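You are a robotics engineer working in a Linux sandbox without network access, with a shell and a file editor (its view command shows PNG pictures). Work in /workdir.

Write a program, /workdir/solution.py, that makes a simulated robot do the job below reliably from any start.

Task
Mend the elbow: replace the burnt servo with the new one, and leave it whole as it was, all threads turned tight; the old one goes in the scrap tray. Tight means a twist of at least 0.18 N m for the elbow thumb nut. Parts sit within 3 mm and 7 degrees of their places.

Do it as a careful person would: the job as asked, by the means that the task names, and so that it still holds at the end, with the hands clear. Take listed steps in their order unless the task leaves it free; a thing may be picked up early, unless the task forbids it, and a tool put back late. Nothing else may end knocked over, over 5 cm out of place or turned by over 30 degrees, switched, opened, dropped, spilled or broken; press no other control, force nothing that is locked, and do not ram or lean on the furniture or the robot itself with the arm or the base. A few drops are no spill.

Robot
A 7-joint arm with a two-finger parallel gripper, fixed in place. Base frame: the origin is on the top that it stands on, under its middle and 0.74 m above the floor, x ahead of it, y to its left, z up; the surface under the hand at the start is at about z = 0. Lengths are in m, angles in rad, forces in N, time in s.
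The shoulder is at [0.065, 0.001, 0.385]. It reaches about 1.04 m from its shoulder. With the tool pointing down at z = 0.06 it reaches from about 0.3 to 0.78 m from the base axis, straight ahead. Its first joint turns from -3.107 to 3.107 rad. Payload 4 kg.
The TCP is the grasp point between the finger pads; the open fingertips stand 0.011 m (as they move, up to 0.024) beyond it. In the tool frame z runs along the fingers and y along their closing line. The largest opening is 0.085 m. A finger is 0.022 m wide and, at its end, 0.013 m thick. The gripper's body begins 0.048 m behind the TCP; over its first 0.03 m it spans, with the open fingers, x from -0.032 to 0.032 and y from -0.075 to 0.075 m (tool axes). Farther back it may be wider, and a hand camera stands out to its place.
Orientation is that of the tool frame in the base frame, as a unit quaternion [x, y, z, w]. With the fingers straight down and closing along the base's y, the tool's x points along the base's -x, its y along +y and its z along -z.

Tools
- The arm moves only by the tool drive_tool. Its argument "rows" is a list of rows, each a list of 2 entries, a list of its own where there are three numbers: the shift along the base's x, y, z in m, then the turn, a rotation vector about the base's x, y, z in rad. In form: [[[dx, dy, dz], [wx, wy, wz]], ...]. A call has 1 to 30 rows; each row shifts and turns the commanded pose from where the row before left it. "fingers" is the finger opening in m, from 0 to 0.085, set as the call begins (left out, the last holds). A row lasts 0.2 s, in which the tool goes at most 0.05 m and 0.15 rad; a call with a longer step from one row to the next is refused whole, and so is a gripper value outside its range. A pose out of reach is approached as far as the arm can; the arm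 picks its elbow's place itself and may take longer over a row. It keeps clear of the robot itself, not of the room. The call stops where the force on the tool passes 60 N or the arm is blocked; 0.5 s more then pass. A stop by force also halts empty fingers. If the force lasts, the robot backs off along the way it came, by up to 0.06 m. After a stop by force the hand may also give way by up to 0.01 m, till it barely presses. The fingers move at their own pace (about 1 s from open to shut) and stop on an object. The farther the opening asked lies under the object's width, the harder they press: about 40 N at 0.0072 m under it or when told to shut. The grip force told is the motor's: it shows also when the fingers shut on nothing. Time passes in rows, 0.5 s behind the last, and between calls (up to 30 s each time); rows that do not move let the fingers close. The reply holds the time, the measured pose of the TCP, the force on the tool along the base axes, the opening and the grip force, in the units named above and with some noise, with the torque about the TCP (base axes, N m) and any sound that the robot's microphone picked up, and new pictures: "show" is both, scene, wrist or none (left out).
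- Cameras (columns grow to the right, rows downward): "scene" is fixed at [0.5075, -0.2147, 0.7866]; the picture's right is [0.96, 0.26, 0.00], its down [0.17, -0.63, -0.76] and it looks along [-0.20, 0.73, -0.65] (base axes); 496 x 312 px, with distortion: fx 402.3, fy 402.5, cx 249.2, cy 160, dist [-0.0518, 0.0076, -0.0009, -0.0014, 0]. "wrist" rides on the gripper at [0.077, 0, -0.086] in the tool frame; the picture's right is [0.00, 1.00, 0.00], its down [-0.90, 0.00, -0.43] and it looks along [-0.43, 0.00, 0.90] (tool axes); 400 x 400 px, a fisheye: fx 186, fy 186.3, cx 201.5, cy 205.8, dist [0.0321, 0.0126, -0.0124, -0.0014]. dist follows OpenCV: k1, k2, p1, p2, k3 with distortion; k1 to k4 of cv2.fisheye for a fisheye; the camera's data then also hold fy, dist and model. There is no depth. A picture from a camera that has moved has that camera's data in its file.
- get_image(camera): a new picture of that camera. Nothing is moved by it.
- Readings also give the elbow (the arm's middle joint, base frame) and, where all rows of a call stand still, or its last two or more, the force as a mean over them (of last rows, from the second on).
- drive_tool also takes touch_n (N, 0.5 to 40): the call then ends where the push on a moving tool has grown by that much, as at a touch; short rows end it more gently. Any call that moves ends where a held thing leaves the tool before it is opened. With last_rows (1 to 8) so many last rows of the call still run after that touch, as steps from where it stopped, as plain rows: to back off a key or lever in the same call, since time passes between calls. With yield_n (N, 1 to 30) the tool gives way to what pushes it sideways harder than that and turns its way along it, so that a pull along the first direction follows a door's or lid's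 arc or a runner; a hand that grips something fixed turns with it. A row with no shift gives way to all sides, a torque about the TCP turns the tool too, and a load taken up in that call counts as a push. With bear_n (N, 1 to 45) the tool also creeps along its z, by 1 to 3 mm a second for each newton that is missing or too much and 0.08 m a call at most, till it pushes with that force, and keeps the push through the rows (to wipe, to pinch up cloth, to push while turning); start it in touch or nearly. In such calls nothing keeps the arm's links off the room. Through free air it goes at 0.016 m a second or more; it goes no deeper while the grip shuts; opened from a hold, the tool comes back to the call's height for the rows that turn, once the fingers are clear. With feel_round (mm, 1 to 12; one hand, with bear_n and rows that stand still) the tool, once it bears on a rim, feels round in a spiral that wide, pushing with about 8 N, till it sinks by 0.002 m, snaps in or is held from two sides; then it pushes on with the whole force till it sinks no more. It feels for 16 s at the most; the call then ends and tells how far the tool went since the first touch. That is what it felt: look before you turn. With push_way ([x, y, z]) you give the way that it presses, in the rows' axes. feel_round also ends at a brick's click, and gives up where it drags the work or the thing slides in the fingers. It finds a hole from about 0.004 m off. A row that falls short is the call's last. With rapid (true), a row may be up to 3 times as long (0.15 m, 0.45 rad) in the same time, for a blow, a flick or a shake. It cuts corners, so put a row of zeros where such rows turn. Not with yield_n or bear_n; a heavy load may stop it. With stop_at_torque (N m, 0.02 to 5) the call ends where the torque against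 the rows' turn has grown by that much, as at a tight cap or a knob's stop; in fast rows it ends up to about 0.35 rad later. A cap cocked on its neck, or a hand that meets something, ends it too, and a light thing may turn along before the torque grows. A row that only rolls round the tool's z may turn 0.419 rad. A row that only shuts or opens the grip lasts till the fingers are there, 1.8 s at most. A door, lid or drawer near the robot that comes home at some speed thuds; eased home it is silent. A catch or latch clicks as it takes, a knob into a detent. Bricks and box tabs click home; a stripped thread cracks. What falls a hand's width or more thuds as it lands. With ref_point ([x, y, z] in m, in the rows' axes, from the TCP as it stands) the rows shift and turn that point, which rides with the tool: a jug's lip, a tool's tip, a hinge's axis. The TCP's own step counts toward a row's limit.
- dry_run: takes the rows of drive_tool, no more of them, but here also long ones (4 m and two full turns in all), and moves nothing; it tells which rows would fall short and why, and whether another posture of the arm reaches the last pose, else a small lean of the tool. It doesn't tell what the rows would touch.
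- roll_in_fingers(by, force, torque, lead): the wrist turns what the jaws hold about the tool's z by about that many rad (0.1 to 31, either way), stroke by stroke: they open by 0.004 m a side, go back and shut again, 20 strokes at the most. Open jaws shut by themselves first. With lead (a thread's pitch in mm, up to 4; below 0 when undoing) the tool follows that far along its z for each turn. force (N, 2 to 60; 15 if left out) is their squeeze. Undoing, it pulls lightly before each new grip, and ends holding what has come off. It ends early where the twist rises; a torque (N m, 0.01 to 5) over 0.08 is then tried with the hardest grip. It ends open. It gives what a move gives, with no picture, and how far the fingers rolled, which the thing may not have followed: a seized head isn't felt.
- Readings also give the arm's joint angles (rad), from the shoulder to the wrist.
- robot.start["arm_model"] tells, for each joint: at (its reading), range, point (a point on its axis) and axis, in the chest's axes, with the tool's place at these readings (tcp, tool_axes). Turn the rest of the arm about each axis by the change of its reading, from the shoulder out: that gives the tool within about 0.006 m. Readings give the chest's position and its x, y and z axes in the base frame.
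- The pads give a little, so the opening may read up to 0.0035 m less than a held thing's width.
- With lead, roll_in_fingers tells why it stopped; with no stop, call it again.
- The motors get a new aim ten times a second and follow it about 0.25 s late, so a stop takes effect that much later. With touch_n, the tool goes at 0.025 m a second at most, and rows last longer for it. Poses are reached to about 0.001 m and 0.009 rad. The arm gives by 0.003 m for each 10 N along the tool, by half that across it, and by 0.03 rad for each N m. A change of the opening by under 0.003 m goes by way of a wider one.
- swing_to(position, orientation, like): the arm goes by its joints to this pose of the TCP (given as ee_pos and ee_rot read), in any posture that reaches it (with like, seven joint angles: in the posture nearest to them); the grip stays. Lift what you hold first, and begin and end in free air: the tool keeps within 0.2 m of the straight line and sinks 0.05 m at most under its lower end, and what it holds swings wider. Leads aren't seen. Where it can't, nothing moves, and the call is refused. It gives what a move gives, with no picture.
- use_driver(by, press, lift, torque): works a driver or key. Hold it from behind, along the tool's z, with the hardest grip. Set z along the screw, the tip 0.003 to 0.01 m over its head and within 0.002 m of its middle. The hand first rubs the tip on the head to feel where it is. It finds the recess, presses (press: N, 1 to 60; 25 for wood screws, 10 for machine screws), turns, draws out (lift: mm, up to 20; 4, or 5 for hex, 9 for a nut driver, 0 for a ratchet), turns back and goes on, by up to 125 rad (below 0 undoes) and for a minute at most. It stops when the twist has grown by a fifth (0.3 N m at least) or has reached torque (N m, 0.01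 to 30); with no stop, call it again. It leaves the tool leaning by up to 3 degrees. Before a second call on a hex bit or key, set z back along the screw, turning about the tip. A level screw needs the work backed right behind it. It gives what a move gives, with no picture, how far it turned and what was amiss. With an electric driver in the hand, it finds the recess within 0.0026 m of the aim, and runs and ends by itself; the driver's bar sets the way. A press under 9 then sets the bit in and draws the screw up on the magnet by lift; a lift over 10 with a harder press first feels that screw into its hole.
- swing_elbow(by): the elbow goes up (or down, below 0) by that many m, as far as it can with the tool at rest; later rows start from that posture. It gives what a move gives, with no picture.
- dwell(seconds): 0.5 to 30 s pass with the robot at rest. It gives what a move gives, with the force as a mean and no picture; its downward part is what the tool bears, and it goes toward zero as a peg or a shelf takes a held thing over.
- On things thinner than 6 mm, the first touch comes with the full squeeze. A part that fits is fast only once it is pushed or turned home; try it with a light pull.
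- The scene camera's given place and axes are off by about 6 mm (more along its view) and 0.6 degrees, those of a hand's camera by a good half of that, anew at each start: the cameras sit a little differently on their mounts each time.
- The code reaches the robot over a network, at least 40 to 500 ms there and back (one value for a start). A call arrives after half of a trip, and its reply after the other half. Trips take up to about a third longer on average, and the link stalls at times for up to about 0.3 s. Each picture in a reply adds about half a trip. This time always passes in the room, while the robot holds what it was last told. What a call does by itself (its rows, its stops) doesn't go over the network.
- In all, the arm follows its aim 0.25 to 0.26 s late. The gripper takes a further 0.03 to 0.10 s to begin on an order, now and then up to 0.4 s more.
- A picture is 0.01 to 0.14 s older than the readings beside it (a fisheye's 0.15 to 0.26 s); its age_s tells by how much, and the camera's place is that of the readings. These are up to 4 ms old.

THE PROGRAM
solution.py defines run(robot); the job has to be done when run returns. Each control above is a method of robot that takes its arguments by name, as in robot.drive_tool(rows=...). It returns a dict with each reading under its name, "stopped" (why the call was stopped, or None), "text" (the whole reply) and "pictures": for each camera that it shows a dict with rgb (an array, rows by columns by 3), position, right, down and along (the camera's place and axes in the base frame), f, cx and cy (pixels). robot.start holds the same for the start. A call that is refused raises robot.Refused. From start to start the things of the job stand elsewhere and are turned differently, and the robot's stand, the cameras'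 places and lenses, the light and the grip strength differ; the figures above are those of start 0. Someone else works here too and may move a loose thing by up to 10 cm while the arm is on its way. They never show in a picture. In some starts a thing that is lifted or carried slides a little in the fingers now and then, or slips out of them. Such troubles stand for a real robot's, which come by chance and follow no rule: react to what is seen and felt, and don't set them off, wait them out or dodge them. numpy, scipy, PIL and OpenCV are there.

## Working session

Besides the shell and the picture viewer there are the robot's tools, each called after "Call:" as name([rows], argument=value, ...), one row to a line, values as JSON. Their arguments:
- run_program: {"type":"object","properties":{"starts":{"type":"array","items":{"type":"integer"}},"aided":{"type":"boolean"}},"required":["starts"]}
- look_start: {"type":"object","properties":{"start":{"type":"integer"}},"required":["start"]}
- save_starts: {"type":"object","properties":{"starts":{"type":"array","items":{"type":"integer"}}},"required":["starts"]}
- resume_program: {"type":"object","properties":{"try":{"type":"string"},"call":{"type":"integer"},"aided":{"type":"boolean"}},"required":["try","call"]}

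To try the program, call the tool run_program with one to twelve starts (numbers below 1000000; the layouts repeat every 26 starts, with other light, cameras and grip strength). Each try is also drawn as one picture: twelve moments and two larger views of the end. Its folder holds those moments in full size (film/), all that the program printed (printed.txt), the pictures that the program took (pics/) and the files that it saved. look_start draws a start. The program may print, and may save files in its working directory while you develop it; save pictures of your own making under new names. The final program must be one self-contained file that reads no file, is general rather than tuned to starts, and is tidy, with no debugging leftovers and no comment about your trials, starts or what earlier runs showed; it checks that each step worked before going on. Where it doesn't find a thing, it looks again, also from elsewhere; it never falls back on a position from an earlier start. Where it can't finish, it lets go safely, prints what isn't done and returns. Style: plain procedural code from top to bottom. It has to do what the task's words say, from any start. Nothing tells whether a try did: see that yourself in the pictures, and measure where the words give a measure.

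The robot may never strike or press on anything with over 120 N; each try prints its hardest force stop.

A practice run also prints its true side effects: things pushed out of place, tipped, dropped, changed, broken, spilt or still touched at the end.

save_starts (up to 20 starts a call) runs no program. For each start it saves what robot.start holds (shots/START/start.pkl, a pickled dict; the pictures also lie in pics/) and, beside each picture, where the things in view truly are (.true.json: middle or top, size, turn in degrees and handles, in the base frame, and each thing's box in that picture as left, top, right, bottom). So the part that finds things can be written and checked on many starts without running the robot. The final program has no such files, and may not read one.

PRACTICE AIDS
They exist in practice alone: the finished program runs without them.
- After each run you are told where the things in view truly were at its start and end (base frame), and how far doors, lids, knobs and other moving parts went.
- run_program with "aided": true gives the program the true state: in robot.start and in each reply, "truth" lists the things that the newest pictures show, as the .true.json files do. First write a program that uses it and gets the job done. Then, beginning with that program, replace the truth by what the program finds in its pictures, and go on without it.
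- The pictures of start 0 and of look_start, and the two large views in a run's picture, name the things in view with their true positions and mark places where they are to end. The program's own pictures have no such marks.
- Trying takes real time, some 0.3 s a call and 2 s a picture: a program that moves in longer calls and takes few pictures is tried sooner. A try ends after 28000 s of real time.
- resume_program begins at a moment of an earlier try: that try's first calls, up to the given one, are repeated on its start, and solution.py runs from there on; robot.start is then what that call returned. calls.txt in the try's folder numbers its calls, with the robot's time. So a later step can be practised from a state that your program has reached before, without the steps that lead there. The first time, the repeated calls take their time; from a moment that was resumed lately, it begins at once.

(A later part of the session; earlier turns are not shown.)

View /workdir/pics/t.png

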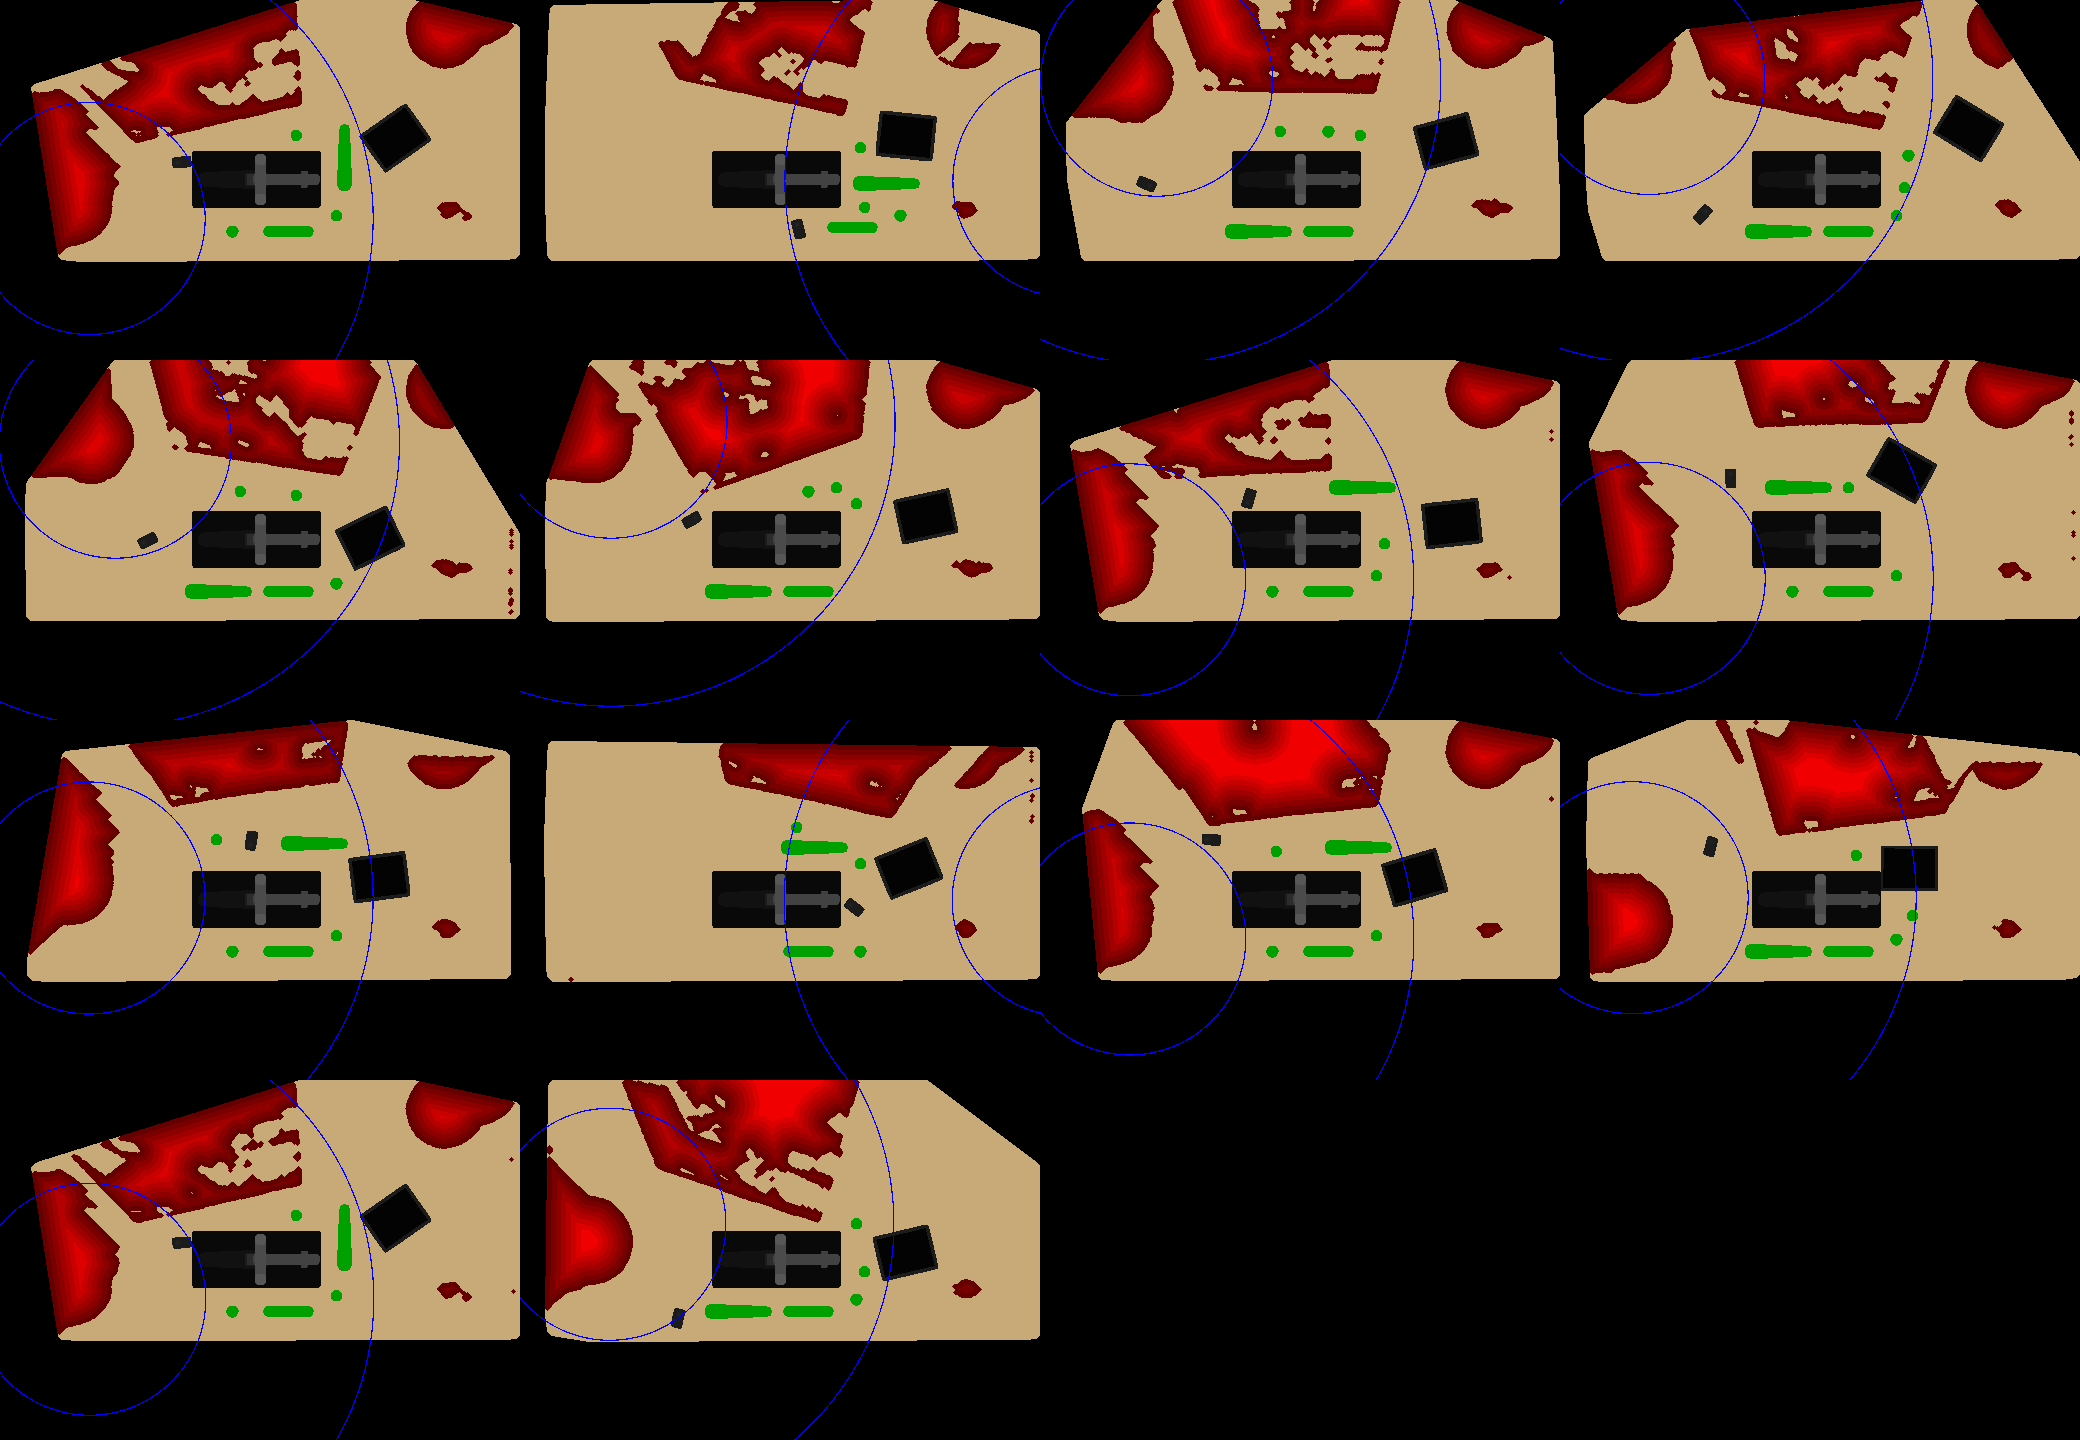

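```bash
cd /workdir && ls && wc -l dev/*.py && cat dev/p1_model.py dev/p2_see.py
```

```text
dev
pics
runs
shots
solution.py
start0
    2 dev/all.py
   70 dev/base.py
   28 dev/cal0.py
   47 dev/dims.py
   44 dev/dims2.py
  208 dev/p1_model.py
  246 dev/p2_see.py
  218 dev/p3_move.py
  163 dev/p4_find.py
  323 dev/p5_job.py
  185 dev/survey.py
    6 dev/tmpview.py
   54 dev/tools.py
   39 dev/vis.py
   67 dev/wrap.py
 1700 total
"""Replace the burnt servo of the elbow joint with the new one."""
from itertools import product
from types import SimpleNamespace

import cv2
import numpy as np
from scipy import ndimage
from scipy.spatial.transform import Rotation

PI = np.pi
UP = np.array([0.0, 0.0, 1.0])
SIDES = (-1, 1)


# ---------------------------------------------------------------- poses

def frame(x=0.0, y=0.0, z=0.0, yaw=0.0, turn=(0, 0, 0)):
    """A 4 x 4 pose: turned by a rotation vector, then about z, then shifted."""
    pose = np.eye(4)
    pose[:3, :3] = (Rotation.from_rotvec([0, 0, yaw]) * Rotation.from_rotvec(turn)).as_matrix()
    pose[:3, 3] = x, y, z
    return pose


def apply(pose, points):
    return np.asarray(points, float) @ pose[:3, :3].T + pose[:3, 3]


def inverse(pose):
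    return np.linalg.inv(pose)


def raised(pose, by):
    return frame(z=by) @ pose


def wrap(angle):
    return (angle + PI) % (2 * PI) - PI


def yaw_of(pose):
    return np.arctan2(-pose[..., 0, 1], pose[..., 1, 1])


def turn_between(a, b):
    return Rotation.from_matrix(b[:3, :3] @ a[:3, :3].T).as_rotvec()


def distance(a, b):
    return np.linalg.norm(a[:3, 3] - b[:3, 3])


def angle(a, b):
    return np.linalg.norm(turn_between(a, b))


def grid(*axes):
    return np.stack(np.meshgrid(*axes, indexing="ij"), -1).reshape(-1, len(axes))


# ---------------------------------------------------------------- shapes

ANGLES = np.radians(np.arange(0, 360, 15))
NORMALS = np.stack([np.cos(ANGLES), np.sin(ANGLES)], 1)


def disc(radius, x=0.0, y=0.0):
    return [(x, y, radius)]


def block(x0, x1, y0, y1, radius=0.5):
    x0, x1, y0, y1 = *sorted([x0, x1]), *sorted([y0, y1])
    return [(x, y, radius) for x in (x0 + radius, x1 - radius) for y in (y0 + radius, y1 - radius)]


def solid(circles, z0, z1, colour=None, rims="top"):
    """An upright prism over the hull of some circles (x, y, radius), all given in mm.

    rims names the outlines that show as edges; a solid without height is a hole's mouth or a mark.
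    """
    circles = np.array(circles, float) / 1000
    fine = np.linspace(0, 2 * PI, 181)
    ways = np.stack([np.cos(fine), np.sin(fine)], 1)
    outer = circles[np.argmax(ways @ circles[:, :2].T + circles[:, 2], 1)]
    corners = outer[:, :2] + outer[:, 2:] * ways
    length = np.r_[0, np.cumsum(np.linalg.norm(np.diff(corners, axis=0), axis=1))]
    count = int(np.clip(length[-1] / 0.002, 12, 120))
    at = (np.arange(count) + 0.5) * length[-1] / count
    facing = np.interp(at, length, fine)
    return SimpleNamespace(
        outline=np.stack([np.interp(at, length, corners[:, k]) for k in (0, 1)], 1),
        normals=np.stack([np.cos(facing), np.sin(facing)], 1),
        reach=np.max(NORMALS @ circles[:, :2].T + circles[:, 2], 1),
        z0=z0 / 1000, z1=z1 / 1000, colour=colour, rims=rims)


def shifted(shape, x, y, z):
    return [SimpleNamespace(**{**vars(piece), "outline": piece.outline + [x, y], "z0": piece.z0 + z,
                               "z1": piece.z1 + z, "reach": piece.reach + NORMALS @ [x, y]}) for piece in shape]


def at_height(points, z):
    return np.c_[points, np.full(len(points), z)]


def rims_of(piece):
    return np.vstack([at_height(piece.outline, piece.z0), at_height(piece.outline, piece.z1)])


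def points_on(shape):
    """A thin cloud of points over the shape's ends."""
    points = []
    for piece in [piece for piece in shape if piece.z1 > piece.z0]:
        rims, middle = rims_of(piece), np.r_[piece.outline.mean(0), 0]
        points += [rims[::4], ((rims - middle) * [0.5, 0.5, 1] + middle)[::8]]
    return np.vstack(points)


def depth_in(piece, points):
    """How far points lie inside the outline of a solid."""
    return np.min(piece.reach - points[:, :2] @ NORMALS.T, 1)


def finger_reach(opening):
    """How far the fingertips stand beyond the TCP."""
    return np.interp(opening, [0.02, 0.036, 0.045, 0.06, 0.085], [0.0241, 0.0231, 0.0218, 0.0189, 0.0107])


def hand_shape(opening):
    """Fingers, knuckles, body and camera in the tool frame."""
    half, tip = 500 * opening, 1000 * finger_reach(opening)
    shape = [solid(block(-11, 11, s * half, s * (half + 13)), tip - 45, tip) for s in SIDES]
    shape += [solid(block(-19, 19, s * (half + 2), s * (half + 35)), -70, tip - 44) for s in SIDES]
    shape += [solid(block(-15, 15, s * 45, s * 72), -90, -42) for s in SIDES]
    return shape + [solid(block(-36, 36, -66, 66, 20), -140, -50), solid(block(40, 102, -22, 22, 8), -130, -70)]


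JIG = [
    solid(block(-170, 149.7, -69.7, 69.7), 0, 11.8),
    solid([(-140, 0, 16), (0, 0, 22)], 12, 21.8, "white"),
    solid([(-114.8, 0, 5.8), (-60.2, 0, 5.8)], 21.8, 21.8),
    solid([(0, -50, 12), (0, 50, 12)], 12, 21.8),
    solid(block(-37.3, 15.3, -16, 16), 22, 35.8, rims=""),
    solid(block(-34.3, 12.6, -13.2, 13.2), 35.8, 35.8),
    solid(block(103, 116.4, -20, 20), 12, 71, rims=""),
    *[solid(block(103, 116.4, 16 * s, 20 * s), 71, 79.5) for s in SIDES],
    *[solid(disc(7, 0, 50 * s), 22, 84) for s in SIDES],
    *[solid(disc(3, 0, 50 * s), 84, 103, rims="") for s in SIDES],
    *[solid(disc(3.5, x, 58.2 * s), 11.8, 11.8) for x in (-158.6, 138.3) for s in SIDES]]
SERVO = [
    solid(block(-22.4, 22.4, -12.2, 12.2, 1), 1, 34.4, "dark", "top foot"),
    solid(block(-22.4, 22.4, -12.2, 12.2, 1), 30.8, 30.8),
    solid(disc(8, 11), 34.4, 37, rims=""),
    solid(disc(2.8, 11), 37, 44),
    *[solid(disc(1.3, 19.3 * s, 9.4 * t), 34.9, 34.9) for s in SIDES for t in SIDES]]
HORN = [
    solid(disc(13.8), 1, 12, "red", "top foot"),
    *[solid(disc(2.2, 0, 9 * s), 12, 19.6) for s in SIDES]]
FOREARM = [
    solid([(-50, 0, 13), (85, 0, 13)], 0.6, 12, "orange", "top foot"),
    solid(disc(17.8, -50), 0.6, 12, "orange", "top foot"),
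    solid([(-10.2, 0, 3.3), (40.2, 0, 3.3)], 12, 12),
    solid(disc(3.9, 85.3), 12, 12),
    solid(disc(4.7, -50), 12, 23),
    *[solid(disc(2.5, -50, 9.1 * s), 12, 12) for s in SIDES]]
BRIDGE = [
    solid([(0, -50, 12.9), (0, 50, 12.9)], 0, 10, "grey", "top foot"),
    solid(disc(5.5), 10, 10),
    *[solid(disc(3.5, 0, 50 * s), 10, 10) for s in SIDES]]
NUT = [
    solid(disc(13.5), 3.8, 15, "dark", "top foot"),
    solid(disc(8), 0, 3.8, rims=""),
    solid(disc(5), 15, 15),
    solid(disc(2.7), 15, 15)]
TRAY = [solid(block(-70, 70, -55, 55, 9), 3, 35, "red")]
TRAY_WALLS = [
    solid(block(-70, 70, -55, 55), 0, 4),
    *[solid(block(-70, 70, 51 * s, 55 * s), 0, 35) for s in SIDES],
    *[solid(block(66 * s, 70 * s, -55, 55), 0, 35) for s in SIDES]]


def new_part(name, shape, seat, rise, grips, lead, marks=(), alike=(0,), screwed=False):
    """A part and how it is handled; lengths are given in mm.

    seat: its place on the jig; rise: the TCP's height over its foot in a grip; grips: the hand's yaw
    against the part and the width there; lead: how far over the seat it begins to engage;
    alike: turns that leave its outline the same; marks: spots of another colour that tell these apart.
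    """
    return SimpleNamespace(
        name=name, shape=shape, seat=np.array(seat) / 1000, rise=rise / 1000, lead=lead / 1000,
        grips=[(yaw, width / 1000) for yaw, width in grips], marks=np.reshape(marks, (-1, 3)) / 1000,
        alike=alike, screwed=screwed, pose=None, spot=None)


def new_parts():
    """The nuts, bridge, forearm, horn and burnt servo in the order of taking off, then the new servo."""
    across, along, all_round = (PI / 2, -PI / 2), (0, PI), np.arange(8) * PI / 4
    servo = dict(shape=SERVO, seat=(-11, 0, 22), rise=42, lead=14, marks=[(11, 0, 44)], alike=(0, PI),
                 grips=[*product(across, [45]), *product(along, [24.4])])
    return [
        *[new_part(name, NUT, (0, y, 94), 26.5, product(all_round, [27.4]), 9, screwed=True)
          for name, y in (("front nut", -50), ("back nut", 50))],
        new_part("bridge", BRIDGE, (0, 0, 84), 26, product(across, [26]), 19),
        new_part("forearm", FOREARM, (50, 0, 71), 25.5, product(along, [26]), 9),
        new_part("horn", HORN, (0, 0, 59), 26, product(across + along, [28]), 7,
                 marks=[(0, 9, 19.6), (0, -9, 19.6)], alike=np.radians(np.arange(-90, 90, 4))),
        new_part("burnt servo", **servo),
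        new_part("new servo", **servo)]


# ---------------------------------------------------------------- pictures

def camera_pose(view, mount=None):
    """Where the camera of a view really stood, given the error of its mount."""
    mount = view.mount if mount is None else mount
    return view.given @ frame(*mount[:3], turn=mount[3:])


def project(view, points, mount=None):
    camera = camera_pose(view, mount)
    x, y, z = np.moveaxis((points - camera[:3, 3]) @ camera[:3, :3], -1, 0)
    lens, k = view.lens, view.lens["dist"]
    if lens["model"] == "fisheye":
        radius = np.hypot(x, y) + 1e-12
        angle = np.minimum(np.arctan2(radius, z), 1.3)
        s = angle * angle
        scale = angle * (1 + s * (k[0] + s * (k[1] + s * (k[2] + s * k[3])))) / radius
        u, v = x * scale, y * scale
    else:
        x, y = x / np.maximum(z, 1e-3), y / np.maximum(z, 1e-3)
        s = np.minimum(x * x + y * y, 2)
        scale = 1 + s * (k[0] + s * (k[1] + s * k[4]))
        u = x * scale + 2 * k[2] * x * y + k[3] * (s + 2 * x * x)
        v = y * scale + 2 * k[3] * x * y + k[2] * (s + 2 * y * y)
    return np.stack([lens["f"] * u + lens["cx"], lens["fy"] * v + lens["cy"]], -1)


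def sample(image, pixels):
    """The image's values at an array of pixel positions; zero outside."""
    flat = pixels.reshape(-1, 2).astype(np.float32)
    rows = np.pad(flat, ((0, 1024 - len(flat) % 1024), (0, 0))).reshape(-1, 1024, 2)
    values = cv2.remap(image, rows, None, cv2.INTER_LINEAR)
    return values.reshape(-1, *image.shape[2:])[:len(flat)].reshape(*pixels.shape[:-1], *image.shape[2:])


def paint(mask, view, points, value):
    """Fill the outline that a convex heap of points has in the picture."""
    hull = cv2.convexHull(np.round(project(view, points)).astype(np.int32))
    cv2.fillConvexPoly(mask, hull, value)


def tool_pose(reply):
    return frame(*reply["ee_pos"], turn=Rotation.from_quat(reply["ee_rot"]).as_rotvec())


def ramp(value, low, high):
    return np.clip((value - low) / (high - low), 0, 1)


def colours_of(view):
    """For each colour of the job, how much each pixel has it. Colours are judged against the bench's wood."""
    red, green, blue = np.moveaxis(np.log(view.rgb + 8), -1, 0)
    tone = np.stack([red - green, blue - green, green], -1)
    tan = (view.clear > 0) & (green > 3.8) & (abs(red - green - 0.17) < 0.17) & (abs(blue - green + 0.45) < 0.27)
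    wood = np.median(tone[tan], 0) if tan.sum() > 500 else [0.15, -0.3, 5.1]
    warm, cool, light = np.moveaxis(tone - wood, -1, 0).astype(np.float32)
    neutral = ramp(cool - warm, 0.15, 0.3)
    bluish = ramp(cool - warm, 0.55, 0.7)
    ruddy = ramp(warm + cool, 0.35, 0.6) * ramp(warm, 0.25, 0.45)
    return {
        "wood": ramp(np.hypot(warm / 0.1, cool / 0.17), 1.2, 0.8) * ramp(light, -1.3, -0.9),
        "white": neutral * ramp(light, -0.4, -0.1),
        "grey": neutral * ramp(light, -1.2, -0.8) * ramp(light, 0.35, 0.15),
        "dark": np.maximum(ramp(cool, 0.05, 0.17) * ramp(light, 0, -0.25) * (1 - ruddy), bluish),
        "blue": bluish,
        "brass": ramp(cool, 0.15, -0.1) * (1 - ruddy),
        "orange": ramp(warm, 0.08, 0.16) * ramp(warm - cool, 0, 0.1) * (1 - ruddy),
        "red": ruddy}


def view_of(reply, camera, mount, holding=False):
    """A picture with its camera's pose and a mask of the pixels that show the scene or a held part."""
    lens = reply["pictures"][camera]
    view = SimpleNamespace(lens=lens, mount=mount, given=np.eye(4), tool=tool_pose(reply))
    view.given[:3] = np.array([lens["right"], lens["down"], lens["along"], lens["position"]]).T
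    view.rgb = cv2.GaussianBlur(lens["rgb"].astype(np.float32), (0, 0), 0.6)
    view.clear = np.ones(view.rgb.shape[:2], np.float32)
    if lens["model"] == "fisheye":
        rows, columns = np.indices(view.clear.shape)
        view.clear[np.hypot(columns - lens["cx"], rows - lens["cy"]) > 1.1 * lens["f"]] = 0
        view.clear[rows > lens["cy"] + 0.63 * lens["f"]] = 0
        for piece in hand_shape(reply["gripper_width"])[:-2]:
            paint(view.clear, view, apply(view.tool, rims_of(piece)), 0)
        view.clear = cv2.erode(view.clear, np.ones((5, 5)))
        if holding:
            half = reply["gripper_width"] / 2 - 0.001
            paint(view.clear, view, apply(view.tool, grid([0.011], [-half, half], [-0.018, 0.03])), 1)
    view.colours = colours_of(view)
    return view


def hidden(points, eye, things):
    """Which points the eye can't see because one of the things (shape, pose) is in the way."""
    result = np.zeros(len(points), bool)
    for shape, pose in things:
        back = inverse(pose)
        start = apply(back, points)
        ray = apply(back, eye) - start
        for piece in shape:
            if piece.z1 == piece.z0:
                continue
            depth = np.c_[piece.reach - start[:, :2] @ NORMALS.T, piece.z1 - start[:, 2], start[:, 2] - piece.z0]
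            rate = np.c_[ray[:, :2] @ NORMALS.T, ray[:, 2], -ray[:, 2]] + 1e-12
            crossing = (depth - 0.0003) / rate
            enters = np.max(np.where(rate < 0, crossing, 0), 1)
            leaves = np.min(np.where(rate > 0, crossing, 1), 1)
            result |= np.maximum(enters, 0) < leaves
    return result


def edges_of(shape):
    """Points along the shape's edges, and the edges' directions there."""
    points, ways = [], []
    for piece in shape:
        keep = np.ones(len(piece.outline), bool)
        for other in shape:
            if other is not piece and (other.z0, other.z1) == (piece.z0, piece.z1) and other.z1 > other.z0:
                keep &= depth_in(other, piece.outline) < 0.0003
        for rim, z in (("top", piece.z1), ("foot", piece.z0)):
            if rim in piece.rims:
                points.append(at_height(piece.outline[keep], z))
                ways.append(at_height(piece.normals[keep, ::-1] * [-1, 1], 0))
    return np.vstack(points), np.vstack(ways)


def match_edges(view, points, ways, mount, radius):
    """For each model edge point: the nearby picture edge, its normal and its contrast."""
    pixels = project(view, points, mount)
    along = project(view, points + 0.0005 * ways, mount) - pixels
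    along /= np.linalg.norm(along, axis=1, keepdims=True) + 1e-12
    across = along[:, ::-1] * [1, -1]
    offsets = np.arange(-radius - 1, radius + 1.01, 0.5)
    line = pixels[:, None] + offsets[:, None] * across[:, None]
    profile = sum(sample(view.rgb, line + step * along[:, None]) for step in (-1, 0, 1)) / 3
    slope = np.linalg.norm(profile[:, 2:] - profile[:, :-2], axis=2)
    before, middle, after = slope[:, :-2], slope[:, 1:-1], slope[:, 2:]
    peaks = np.where((middle >= before) & (middle > after), middle, 0)
    best = np.argmax(np.sqrt(peaks) * np.exp(-0.5 * (offsets[2:-2] / radius) ** 2), 1)
    each = np.arange(len(points))
    a, b, c = before[each, best], middle[each, best], after[each, best]
    offset = offsets[2:-2][best] + 0.25 * np.clip((a - c) / (a - 2 * b + c - 1e-9), -1, 1)
    return pixels + offset[:, None] * across, across, peaks[each, best]


def fit(views, shape, pose, leeway, axes=None, others=(), radii=(4, 3, 2, 1.5, 1.5)):
    """Move the shape till its edges lie on those in the pictures.

    leeway is how far it may plausibly be off along and about the axes (its own, if none are given);
    six more figures let the camera's mount vary too. Returns the pose, the share of its visible
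    edges that were found, and the mount's error.
    """
    points, ways = edges_of(shape)
    axes = pose if axes is None else axes
    scale = np.pad(leeway, (0, 12 - len(leeway)))
    free = np.flatnonzero(scale)

    def state(x):
        change = np.zeros(12)
        change[free] = x * scale[free]
        return axes @ frame(*change[:3], turn=change[3:6]) @ inverse(axes) @ pose, views[0].mount + change[6:]

    def misfit(x):
        now, mount = state(x)
        return np.concatenate([np.sum((project(view, apply(now, points[seen]), mount) - target) * across, 1)
                               for view, seen, target, across, _ in matches])

    x = np.zeros(len(free))
    for span in radii:
        now, mount = state(x)
        world, matches = apply(now, points), []
        for view in views:
            seen = sample(view.clear, project(view, world, mount)) > 0.99
            seen &= ~hidden(world, camera_pose(view, mount)[:3, 3], [(shape, now), *others])
            if seen.any():
                found = match_edges(view, world[seen], ways[seen] @ now[:3, :3].T, mount, span)
                matches.append((view, seen, *found))
        if sum(match[1].sum() for match in matches) < 12:
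            return pose, 0.0, views[0].mount
        contrast = np.concatenate([match[4] for match in matches])
        error = misfit(x)
        slopes = np.array([(misfit(x + 0.01 * step) - error) / 0.01 for step in np.eye(len(x))]).T
        change = np.zeros(len(x))
        for _ in range(6):
            weight = np.minimum(contrast / 25, 1) ** 2 / (1 + ((error + slopes @ change) / (0.25 * span)) ** 2)
            change = -np.linalg.solve(slopes.T * weight @ slopes + np.eye(len(x)), slopes.T * weight @ error + x)
        x += change
    found = (np.abs(misfit(x)) < 0.7) & (contrast > 6)
    return state(x)[0], found.mean(), state(x)[1]


def agreement(views, shape, poses):
    """For each pose, how well the shape's colours show inside its outline and end there: 1 at best, 0 for not."""
    score, seen, full = np.zeros(len(poses)), np.zeros(len(poses)), 0
    for piece in [piece for piece in shape if piece.colour]:
        keep = np.arange(len(piece.outline)) % (1 + len(piece.outline) // 20) == 0
        for other in shape:
            if other is not piece and other.z1 > other.z0 and other.z1 >= piece.z1:
                keep &= depth_in(other, piece.outline) < -0.001
        outline, normals = piece.outline[keep], piece.normals[keep]
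        full += len(outline) * 2
        for view in views:
            eye = np.einsum("nji,nj->ni", poses[:, :3, :3], camera_pose(view)[:3, 3] - poses[:, :3, 3])
            near_side = eye[:, :2] @ normals.T > np.sum(outline * normals, 1)
            level = np.where(near_side, piece.z0, piece.z1)[..., None] * UP
            sign = view.clear * (2 * view.colours[piece.colour] - 1)
            for out, weight in ((-0.003, 1), (0.005, -1)):
                points = (at_height(outline + out * normals, 0) + level) @ poses[:, :3, :3].transpose(0, 2, 1)
                pixels = project(view, points + poses[:, None, :3, 3])
                score += weight * sample(sign, pixels).sum(1)
                seen += sample(view.clear, pixels).sum(1)
    return score / np.maximum(seen, 0.7 * full)


def spread(places, turns):
    """The poses with each of the turns at each of the places."""
    poses = np.tile(turns, (len(places), 1, 1))
    poses[:, :3, 3] += np.repeat(places, len(turns), 0)
    return poses


def yaws(angles):
    return np.array([frame(yaw=yaw) for yaw in angles])


def best_match(views, shape, poses):
    """The best of the poses by colour, bettered by small level shifts and turns, and its score."""
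    if not len(poses):
        return None, 0.0
    scores = np.concatenate([agreement(views, shape, poses[k:k + 5000]) for k in range(0, len(poses), 5000)])
    best = poses[np.argmax(scores)]
    steps = np.linspace(-0.006, 0.006, 7)
    turns = yaws(np.linspace(-0.12, 0.12, 7)) @ frame(*-best[:3, 3]) @ best
    poses = spread(best[:3, 3] + grid(steps, steps, [0]), turns)
    scores = agreement(views, shape, poses)
    return poses[np.argmax(scores)], scores.max()


def showing(views, colour, points):
    """Which points have the colour close by in most of the views that show them."""
    votes = np.zeros(len(points))
    for view in views:
        pixels = project(view, points)
        votes += sample(view.clear, pixels) * (sample(cv2.dilate(view.colours[colour], np.ones((5, 5))), pixels) - 0.4)
    return votes > 0
```

```bash
cd /workdir && cat dev/p3_move.py dev/p4_find.py
```

```text
# ---------------------------------------------------------------- the bench

CELL = 0.0025
MAP_CORNER, MAP_SIZE = np.array([-0.65, -0.45]), (520, 360)
MAP_POINTS = at_height(MAP_CORNER + CELL * grid(*map(np.arange, MAP_SIZE)), 0)


def cells_of(job, points):
    """The cells of the bench's map, which lies in the jig's frame, under some points, and the points' heights."""
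    local = apply(inverse(job.jig), points)
    index = np.clip(np.round((local[..., :2] - MAP_CORNER) / CELL).astype(int), 0, np.array(MAP_SIZE) - 1)
    return index[..., 0], index[..., 1], local[..., 2]


def footprint(job, points):
    rows, columns, _ = cells_of(job, points)
    hull = cv2.convexHull(np.c_[columns, rows].astype(np.int32))
    return cv2.fillConvexPoly(np.zeros(MAP_SIZE, np.uint8), hull, 1) > 0


def depth_inside(mask):
    return CELL * cv2.distanceTransform(mask.astype(np.uint8), cv2.DIST_L2, 5)


def things(job, but=None):
    """The shapes and poses of all known things that stand on the bench."""
    known = [(JIG, job.jig), (TRAY_WALLS, job.tray)]
    known += [(part.shape, part.pose) for part in job.parts if part is not but and part is not job.held]
    return [(shape, pose) for shape, pose in known if pose is not None]


def map_bench(job, views):
    """Map where the bench top is, and where something unknown stands on it."""
    wood, other = np.zeros(MAP_SIZE, bool), np.zeros(MAP_SIZE, bool)
    for view in views:
        open_view = np.ones_like(view.clear)
        for shape, pose in things(job):
            for piece in shape:
                paint(open_view, view, apply(pose, rims_of(piece)), 0)
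        pixels = project(view, apply(job.jig, MAP_POINTS)).reshape(*MAP_SIZE, 2)
        seen = sample(view.clear * cv2.erode(open_view, np.ones((7, 7))), pixels) > 0.99
        is_wood = sample(view.colours["wood"], pixels) > 0.5
        wood |= seen & is_wood
        other |= seen & ~is_wood
    patches, _ = ndimage.label(ndimage.binary_opening(wood, iterations=3))
    wood = patches == 1 + np.argmax(np.bincount(patches.ravel(), minlength=2)[1:])
    top = footprint(job, apply(job.jig, MAP_POINTS[wood.ravel()]))
    unknown = ndimage.binary_opening(top & other & ~wood, iterations=2)
    job.margin = depth_inside(top)
    job.unknown = np.where(unknown, np.minimum(0.1 + 0.025 * np.ceil(depth_inside(unknown) / 0.0125), 0.3), 0)


def height_map(job, known):
    heights = job.unknown.copy()
    for shape, pose in known:
        for piece in [piece for piece in shape if piece.z1 > piece.z0]:
            rims = apply(pose, rims_of(piece))
            under = footprint(job, rims)
            heights[under] = np.maximum(heights[under], round(cells_of(job, rims)[2].max(), 3))
    return heights


def room_among(job, known):
    """For each height that occurs, a map of the level distance to whatever stands higher; below 0 inside it."""
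    heights = height_map(job, known)
    levels = np.unique(heights)
    gaps = [depth_inside(heights <= level) - depth_inside(heights > level) for level in levels]
    return levels, np.minimum(np.array(gaps) - CELL / 2, 0.1)


def clearance(job, room, poses, points):
    """For each pose, the least level gap between the points that ride on it and the room's things."""
    levels, gaps = room
    poses = np.reshape(poses, (-1, 4, 4))
    rows, columns, heights = cells_of(job, points @ poses[:, :3, :3].transpose(0, 2, 1) + poses[:, None, :3, 3])
    return gaps[np.maximum(np.searchsorted(levels, heights, "right") - 1, 0), rows, columns].min(1)


# ---------------------------------------------------------------- moving

FIRST_AXIS = np.array([0.06, 0.0, 0.0])
SHOULDER = np.array([0.065, 0.0, 0.385])
ARM_LENGTH, HAND_LENGTH = 0.728, 0.31
MOST_TWIST = 2.8
PAD = 0.015
LOOKOUT = 0.35
STILL = [[0, 0, 0], [0, 0, 0]]


def pointing_down(x=0.0, y=0.0, z=0.0, yaw=0.0, pitch=0.0):
    return frame(x, y, z, yaw, turn=(0, PI + pitch, 0))


def bearing(pose):
    return np.arctan2(pose[..., 1, 3], pose[..., 0, 3] - FIRST_AXIS[0])


def radius(pose):
    return np.hypot(pose[..., 1, 3], pose[..., 0, 3] - FIRST_AXIS[0])


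def twist(tool):
    """About what the last joint reads at this pose; at 0 the hand's camera is on the far side."""
    return wrap(yaw_of(tool) - bearing(tool) + PI)


def hand_over(pose, z, turned=0.0, farthest=0.68):
    """A pose of the hand at a height over a thing, or as near to that as the arm comes with ease."""
    way, out = bearing(pose), np.clip(radius(pose), 0.33, farthest)
    return pointing_down(FIRST_AXIS[0] + out * np.cos(way), out * np.sin(way), z, way - PI + turned)


def within_reach(tool, pivot=(0, 0, PAD)):
    """The pose, leant outward about the pivot as far as the arm's length demands."""
    about = frame(*apply(tool, pivot), yaw=bearing(tool))
    for lean in np.arange(0, 0.8, 0.004):
        leant = about @ frame(turn=(0, -lean, 0)) @ inverse(about) @ tool
        if np.linalg.norm(apply(leant, [0, 0, -HAND_LENGTH]) - SHOULDER) < ARM_LENGTH:
            break
    return leant


def path(start, goal, joint, step):
    """Poses from start to goal, round the robot's base and turning the way that the last joint allows."""
    swing = wrap(bearing(goal) - bearing(start))
    spin = wrap(yaw_of(goal) - yaw_of(start) - swing)
    if abs(joint + spin) > PI and abs(spin) > 0.3:
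        spin -= 2 * PI * np.sign(spin)
    lean0, lean1 = (turn_between(pointing_down(yaw=yaw_of(pose)), pose) for pose in (start, goal))
    length = distance(start, goal) * (1.6 if abs(swing) > 1 else 1)
    count = int(max(length / step, (abs(spin + swing) + np.linalg.norm(lean1 - lean0)) / 0.13)) + 1
    poses = []
    for share in np.linspace(0, 1, count + 1):
        pose = frame(turn=lean0 + share * (lean1 - lean0)) @ pointing_down(yaw=yaw_of(start) + share * (spin + swing))
        pose[:3, 3] = start[:3, 3] + share * (goal[:3, 3] - start[:3, 3])
        if abs(swing) > 1:
            way, out = bearing(start) + share * swing, radius(start) + share * (radius(goal) - radius(start))
            pose[:2, 3] = FIRST_AXIS[0] + out * np.cos(way), out * np.sin(way)
        poses.append(pose)
    return poses


def rows_along(poses):
    return [[(b[:3, 3] - a[:3, 3]).tolist(), turn_between(a, b).tolist()] for a, b in zip(poses, poses[1:])]


def last_joint(job):
    return job.reply["joint angles"][6]


def take_reply(job, reply):
    """Note a reply after which the arm's aim is wherever the tool stands."""
    job.reply, job.aim = reply, tool_pose(reply)


def move(job, goal, step=0.045, **options):
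    """Drive the tool to the goal; False if it was stopped or fell short."""
    goal = within_reach(goal, job.grip[:3, 3] if job.held else (0, 0, PAD))
    rows = rows_along(path(job.aim, goal, last_joint(job), step))
    for first in range(0, len(rows), 30):
        take_reply(job, job.robot.drive_tool(rows=rows[first:first + 30], **options))
        if job.reply["stopped"]:
            return False
    if distance(job.aim, goal) > 0.004 or angle(job.aim, goal) > 0.04:
        return False
    job.aim = goal
    return True


def move_exactly(job, goal):
    """Move, and take out what the readings show to be left over."""
    for _ in range(3):
        job.aim = tool_pose(job.reply)
        if not move(job, goal, step=0.004, touch_n=4):
            return False
        if distance(tool_pose(job.reply), job.aim) < 0.0004:
            break
    return True


def can_reach(job, tool):
    """Whether the arm can come over this pose and go down to it."""
    above = within_reach(raised(tool, max(job.aim[2, 3] - tool[2, 3], 0.06)))
    poses = path(job.aim, above, last_joint(job), 1)
    poses = poses[:-1:3] + [above, tool]
    return "would fall short" not in job.robot.dry_run(rows=rows_along(poses))["text"]


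def set_fingers(job, opening):
    job.reply = job.robot.drive_tool(rows=[STILL], fingers=opening)


def rise(job, z):
    """Go straight up to a height, unless the tool is there already."""
    return job.aim[2, 3] > z - 0.001 or move(job, raised(job.aim, z - job.aim[2, 3]))


def travel(job, goal):
    """Go up as far as is needed to pass over all things, across, and gently down to the goal."""
    points = points_on(hand_shape(job.reply["gripper_width"]))
    if job.held:
        points = np.vstack([points, apply(job.grip, points_on(job.held.shape))])
    room = room_among(job, things(job))
    lowest = max(min(job.aim[2, 3], LOOKOUT), goal[2, 3])
    for z in [*np.arange(lowest, LOOKOUT, 0.02), LOOKOUT]:
        ends = [within_reach(raised(pose, z - pose[2, 3])) for pose in (job.aim, goal)]
        if clearance(job, room, raised(np.array(path(*ends, last_joint(job), 0.015)), -0.015), points).min() > 0.012:
            break
    if not (rise(job, z) and move(job, raised(goal, z - goal[2, 3]))):
        return False
    return z < goal[2, 3] + 0.001 or move(job, goal, step=0.02, touch_n=4)


def look(job):
    job.reply = job.robot.drive_tool(rows=[STILL], show="wrist")
    return view_of(job.reply, "wrist", job.mount, holding=job.held is not None)


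# ---------------------------------------------------------------- finding things

def seat_of(job, part):
    return job.jig @ frame(*part.seat)


def on_seat(job, part, height):
    """Whether the part is in line with its seat and at most so far over it."""
    x, y, z = (inverse(seat_of(job, part)) @ part.pose)[:3, 3]
    turned = 0 if part.screwed else angle(seat_of(job, part), part.pose)
    return np.hypot(x, y) < 0.0025 and -0.003 < z < height and turned < 0.1


def colour_inside(views, shape, pose):
    """How much of the shape's own colour shows just inside the rim of its top."""
    body = shape[0]
    points = apply(pose, at_height(body.outline - 0.003 * body.normals, body.z1))
    pixels = [(view, project(view, points)) for view in views]
    return (sum(sample(view.clear * view.colours[body.colour], at).sum() for view, at in pixels)
            / max(sum(sample(view.clear, at).sum() for view, at in pixels), 0.3 * len(points)))


def confirm(job, part, views, pose=None):
    """Whether the pictures show the part about at its last pose, or at the given one; if so, note it exactly."""
    pose = part.pose if pose is None else pose
    engaged = distance(pose, seat_of(job, part)) < 0.012
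    leeway = [0.0005, 0.0005, 0.003, 0.01, 0.01, 0.04] if engaged else [0.003, 0.003, 0, 0, 0, 0.08]
    others = things(job, but=part)
    pose, share, _ = fit(views, part.shape, pose, leeway, others=others)
    if len(part.marks):
        turned = [pose @ frame(yaw=yaw) for yaw in part.alike]
        colour = part.shape[0].colour
        tint = [sum(sample(view.colours[colour], project(view, apply(each, part.marks))).mean() for view in views)
                for each in turned]
        if np.min(tint) < tint[np.argmin(np.abs(part.alike))] - 0.2 * len(views):
            pose, share, _ = fit(views, part.shape, turned[np.argmin(tint)], leeway, others=others)
    if share < 0.45 or colour_inside(views, part.shape, pose) < 0.6:
        return False
    part.pose = pose
    return True


def search(job, part, views):
    """Search the pictures for a part that stands upright anywhere on the bench or on a low thing."""
    floors = height_map(job, things(job, but=part)).ravel()
    floors[job.unknown.ravel() > 0] = 0
    every_other = np.all(grid(*map(np.arange, MAP_SIZE)) % 2 == 0, 1)
    places = apply(job.jig, (MAP_POINTS + floors[:, None] * UP)[every_other & (job.margin.ravel() > 0) & (floors < 0.03)])
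    for other in job.parts:
        if other is not part and other.pose is not None:
            places = places[depth_in(other.shape[0], apply(inverse(other.pose), places)) < -0.008]
    places = places[showing(views, part.shape[0].colour, places + part.shape[0].z1 / 2 * UP)]
    turns = [0] if part.screwed or len(part.alike) > 2 else np.arange(0, 2 * PI, PI / 15)
    was = 0 if part.pose is None else yaw_of(part.pose)
    for _ in range(4):
        pose, score = best_match(views, part.shape, spread(places, yaws(was + np.array(turns))))
        if score < 0.5:
            return False
        if part.shape is BRIDGE and abs(wrap(yaw_of(pose) - was)) > PI / 2:
            pose = pose @ frame(yaw=PI)
        if confirm(job, part, views, pose):
            return True
        places = places[np.linalg.norm(places - pose[:3, 3], axis=1) > 0.015]
    return False


def lookouts(job, near):
    """Poses of the hand from which to search: over the given pose first, then along the whole bench."""
    yield hand_over(near, 0.22)
    for pose in (near, job.jig, job.jig @ frame(-0.25, -0.05), job.jig @ frame(0.3, -0.05)):
        for turned in (0, PI / 2, -PI / 2):
            yield hand_over(pose, LOOKOUT, turned, farthest=0.6)


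def find(job, part):
    """Find a part that is not where it was thought to be."""
    for tool in lookouts(job, job.jig if part.pose is None else part.pose):
        if travel(job, tool):
            views = [look(job)]
            fell_back = part.pose is not None and distance(part.pose, seat_of(job, part)) < 0.06
            if fell_back and confirm(job, part, views, seat_of(job, part)) or search(job, part, views):
                return
    raise RuntimeError(f"the {part.name} is nowhere to be seen")


def sight_tray(job, views):
    """Whether the pictures show the tray; if so, note its pose."""
    places = apply(job.jig, grid(np.arange(-0.7, 0.7, 0.008), np.arange(-0.5, 0.5, 0.008), [0]))
    places = places[showing(views, "red", places + 0.02 * UP)]
    pose, score = best_match(views, TRAY, spread(places, yaws(np.arange(0, PI, PI / 15))))
    if score > 0.45:
        job.tray = fit(views, TRAY, pose, [0.004, 0.004, 0, 0, 0, 0.06])[0]
    return score > 0.45


def find_tray(job):
    for tool in lookouts(job, job.jig if job.tray is None else job.tray):
        if travel(job, tool) and sight_tray(job, [look(job)]):
            return
    raise RuntimeError("the scrap tray is nowhere to be seen")


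def sight_elbow(views, whole):
    """The jig's rough pose and how sure it is, from the orange forearm and what lies around it."""
    places = grid(np.arange(-0.9, 1, 0.008), np.arange(-0.95, 0.95, 0.008), [0])
    places = places[showing(views, "orange", places + 0.08 * UP)]
    pose, score = best_match(views, shifted(whole, -0.065, 0, 0), spread(places, yaws(np.arange(0, 2 * PI, PI / 18))))
    return (None, 0) if pose is None else (pose @ frame(-0.065), score)


def calibrate(job, views, whole):
    """Fit the jig's pose and the error of the hand camera's mount to pictures taken at several yaws."""
    leeway = [0.005, 0.005, 0.0007, 0.002, 0.002, 0.03, 0.004, 0.004, 0.006, 0.008, 0.008, 0.008]
    job.jig, share, job.mount = fit(views, whole, job.jig, leeway, radii=(5, 4, 3, 2, 1.5, 1.5))
    for view in views:
        view.mount = job.mount
    return share > 0.6


def views_from(job, tools):
    return [look(job) for tool in tools if move(job, tool)]


def find_elbow(job, whole):
    """Find the elbow with the fixed camera or by looking around, and return pictures of it from above."""
    if not rise(job, LOOKOUT + 0.01):
        raise RuntimeError("the hand can't rise")
    first = bearing(job.aim)
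    for swing in (0, 0, 0.6, -0.6, 1.2, -1.2, 1.8, -1.8):
        job.reply = job.robot.drive_tool(rows=[STILL], show="both")
        sights = [sight_elbow([view_of(job.reply, camera, job.mount)], whole) for camera in ("scene", "wrist")]
        for pose, score in sorted(sights, key=lambda sight: -sight[1]):
            if score > 0.2:
                turns = np.sign(last_joint(job) + 1e-6) * np.array([PI / 2, 0, -PI / 2])
                views = views_from(job, [hand_over(pose, LOOKOUT, turned, farthest=0.62) for turned in turns])
                job.jig, score = sight_elbow(views, whole)
                if len(views) > 1 and score > 0.25 and calibrate(job, views, whole):
                    return views, turns[::-1]
        move(job, hand_over(frame(*FIRST_AXIS, yaw=first + swing) @ frame(0.45), LOOKOUT + 0.01))
    raise RuntimeError("the elbow is nowhere to be seen")


def survey(job):
    """Find the elbow, the tray and the new servo, map the bench, and choose where the parts will wait."""
    *fitted, new_servo = job.parts
    whole = JIG + [piece for part in fitted for piece in shifted(part.shape, *part.seat)]
    set_fingers(job, 0.085)
    high, turns = find_elbow(job, whole)
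    close = views_from(job, [hand_over(job.jig, z, turned, farthest=0.7) for z, turned in zip((0.17, 0.2, 0.16), turns)])
    if not calibrate(job, high + close, whole):
        raise RuntimeError("the elbow doesn't look as the leaflet shows it")
    for part in fitted:
        part.pose = seat_of(job, part)
    map_bench(job, high + close)
    if not sight_tray(job, high):
        find_tray(job)
    if not search(job, new_servo, high):
        find(job, new_servo)
    map_bench(job, high + close)
    for part in sorted(fitted[:-1], key=lambda part: -len(part.shape[0].outline)):
        part.spot = free_spot(job, part, grip_options(job, part)[0])
```

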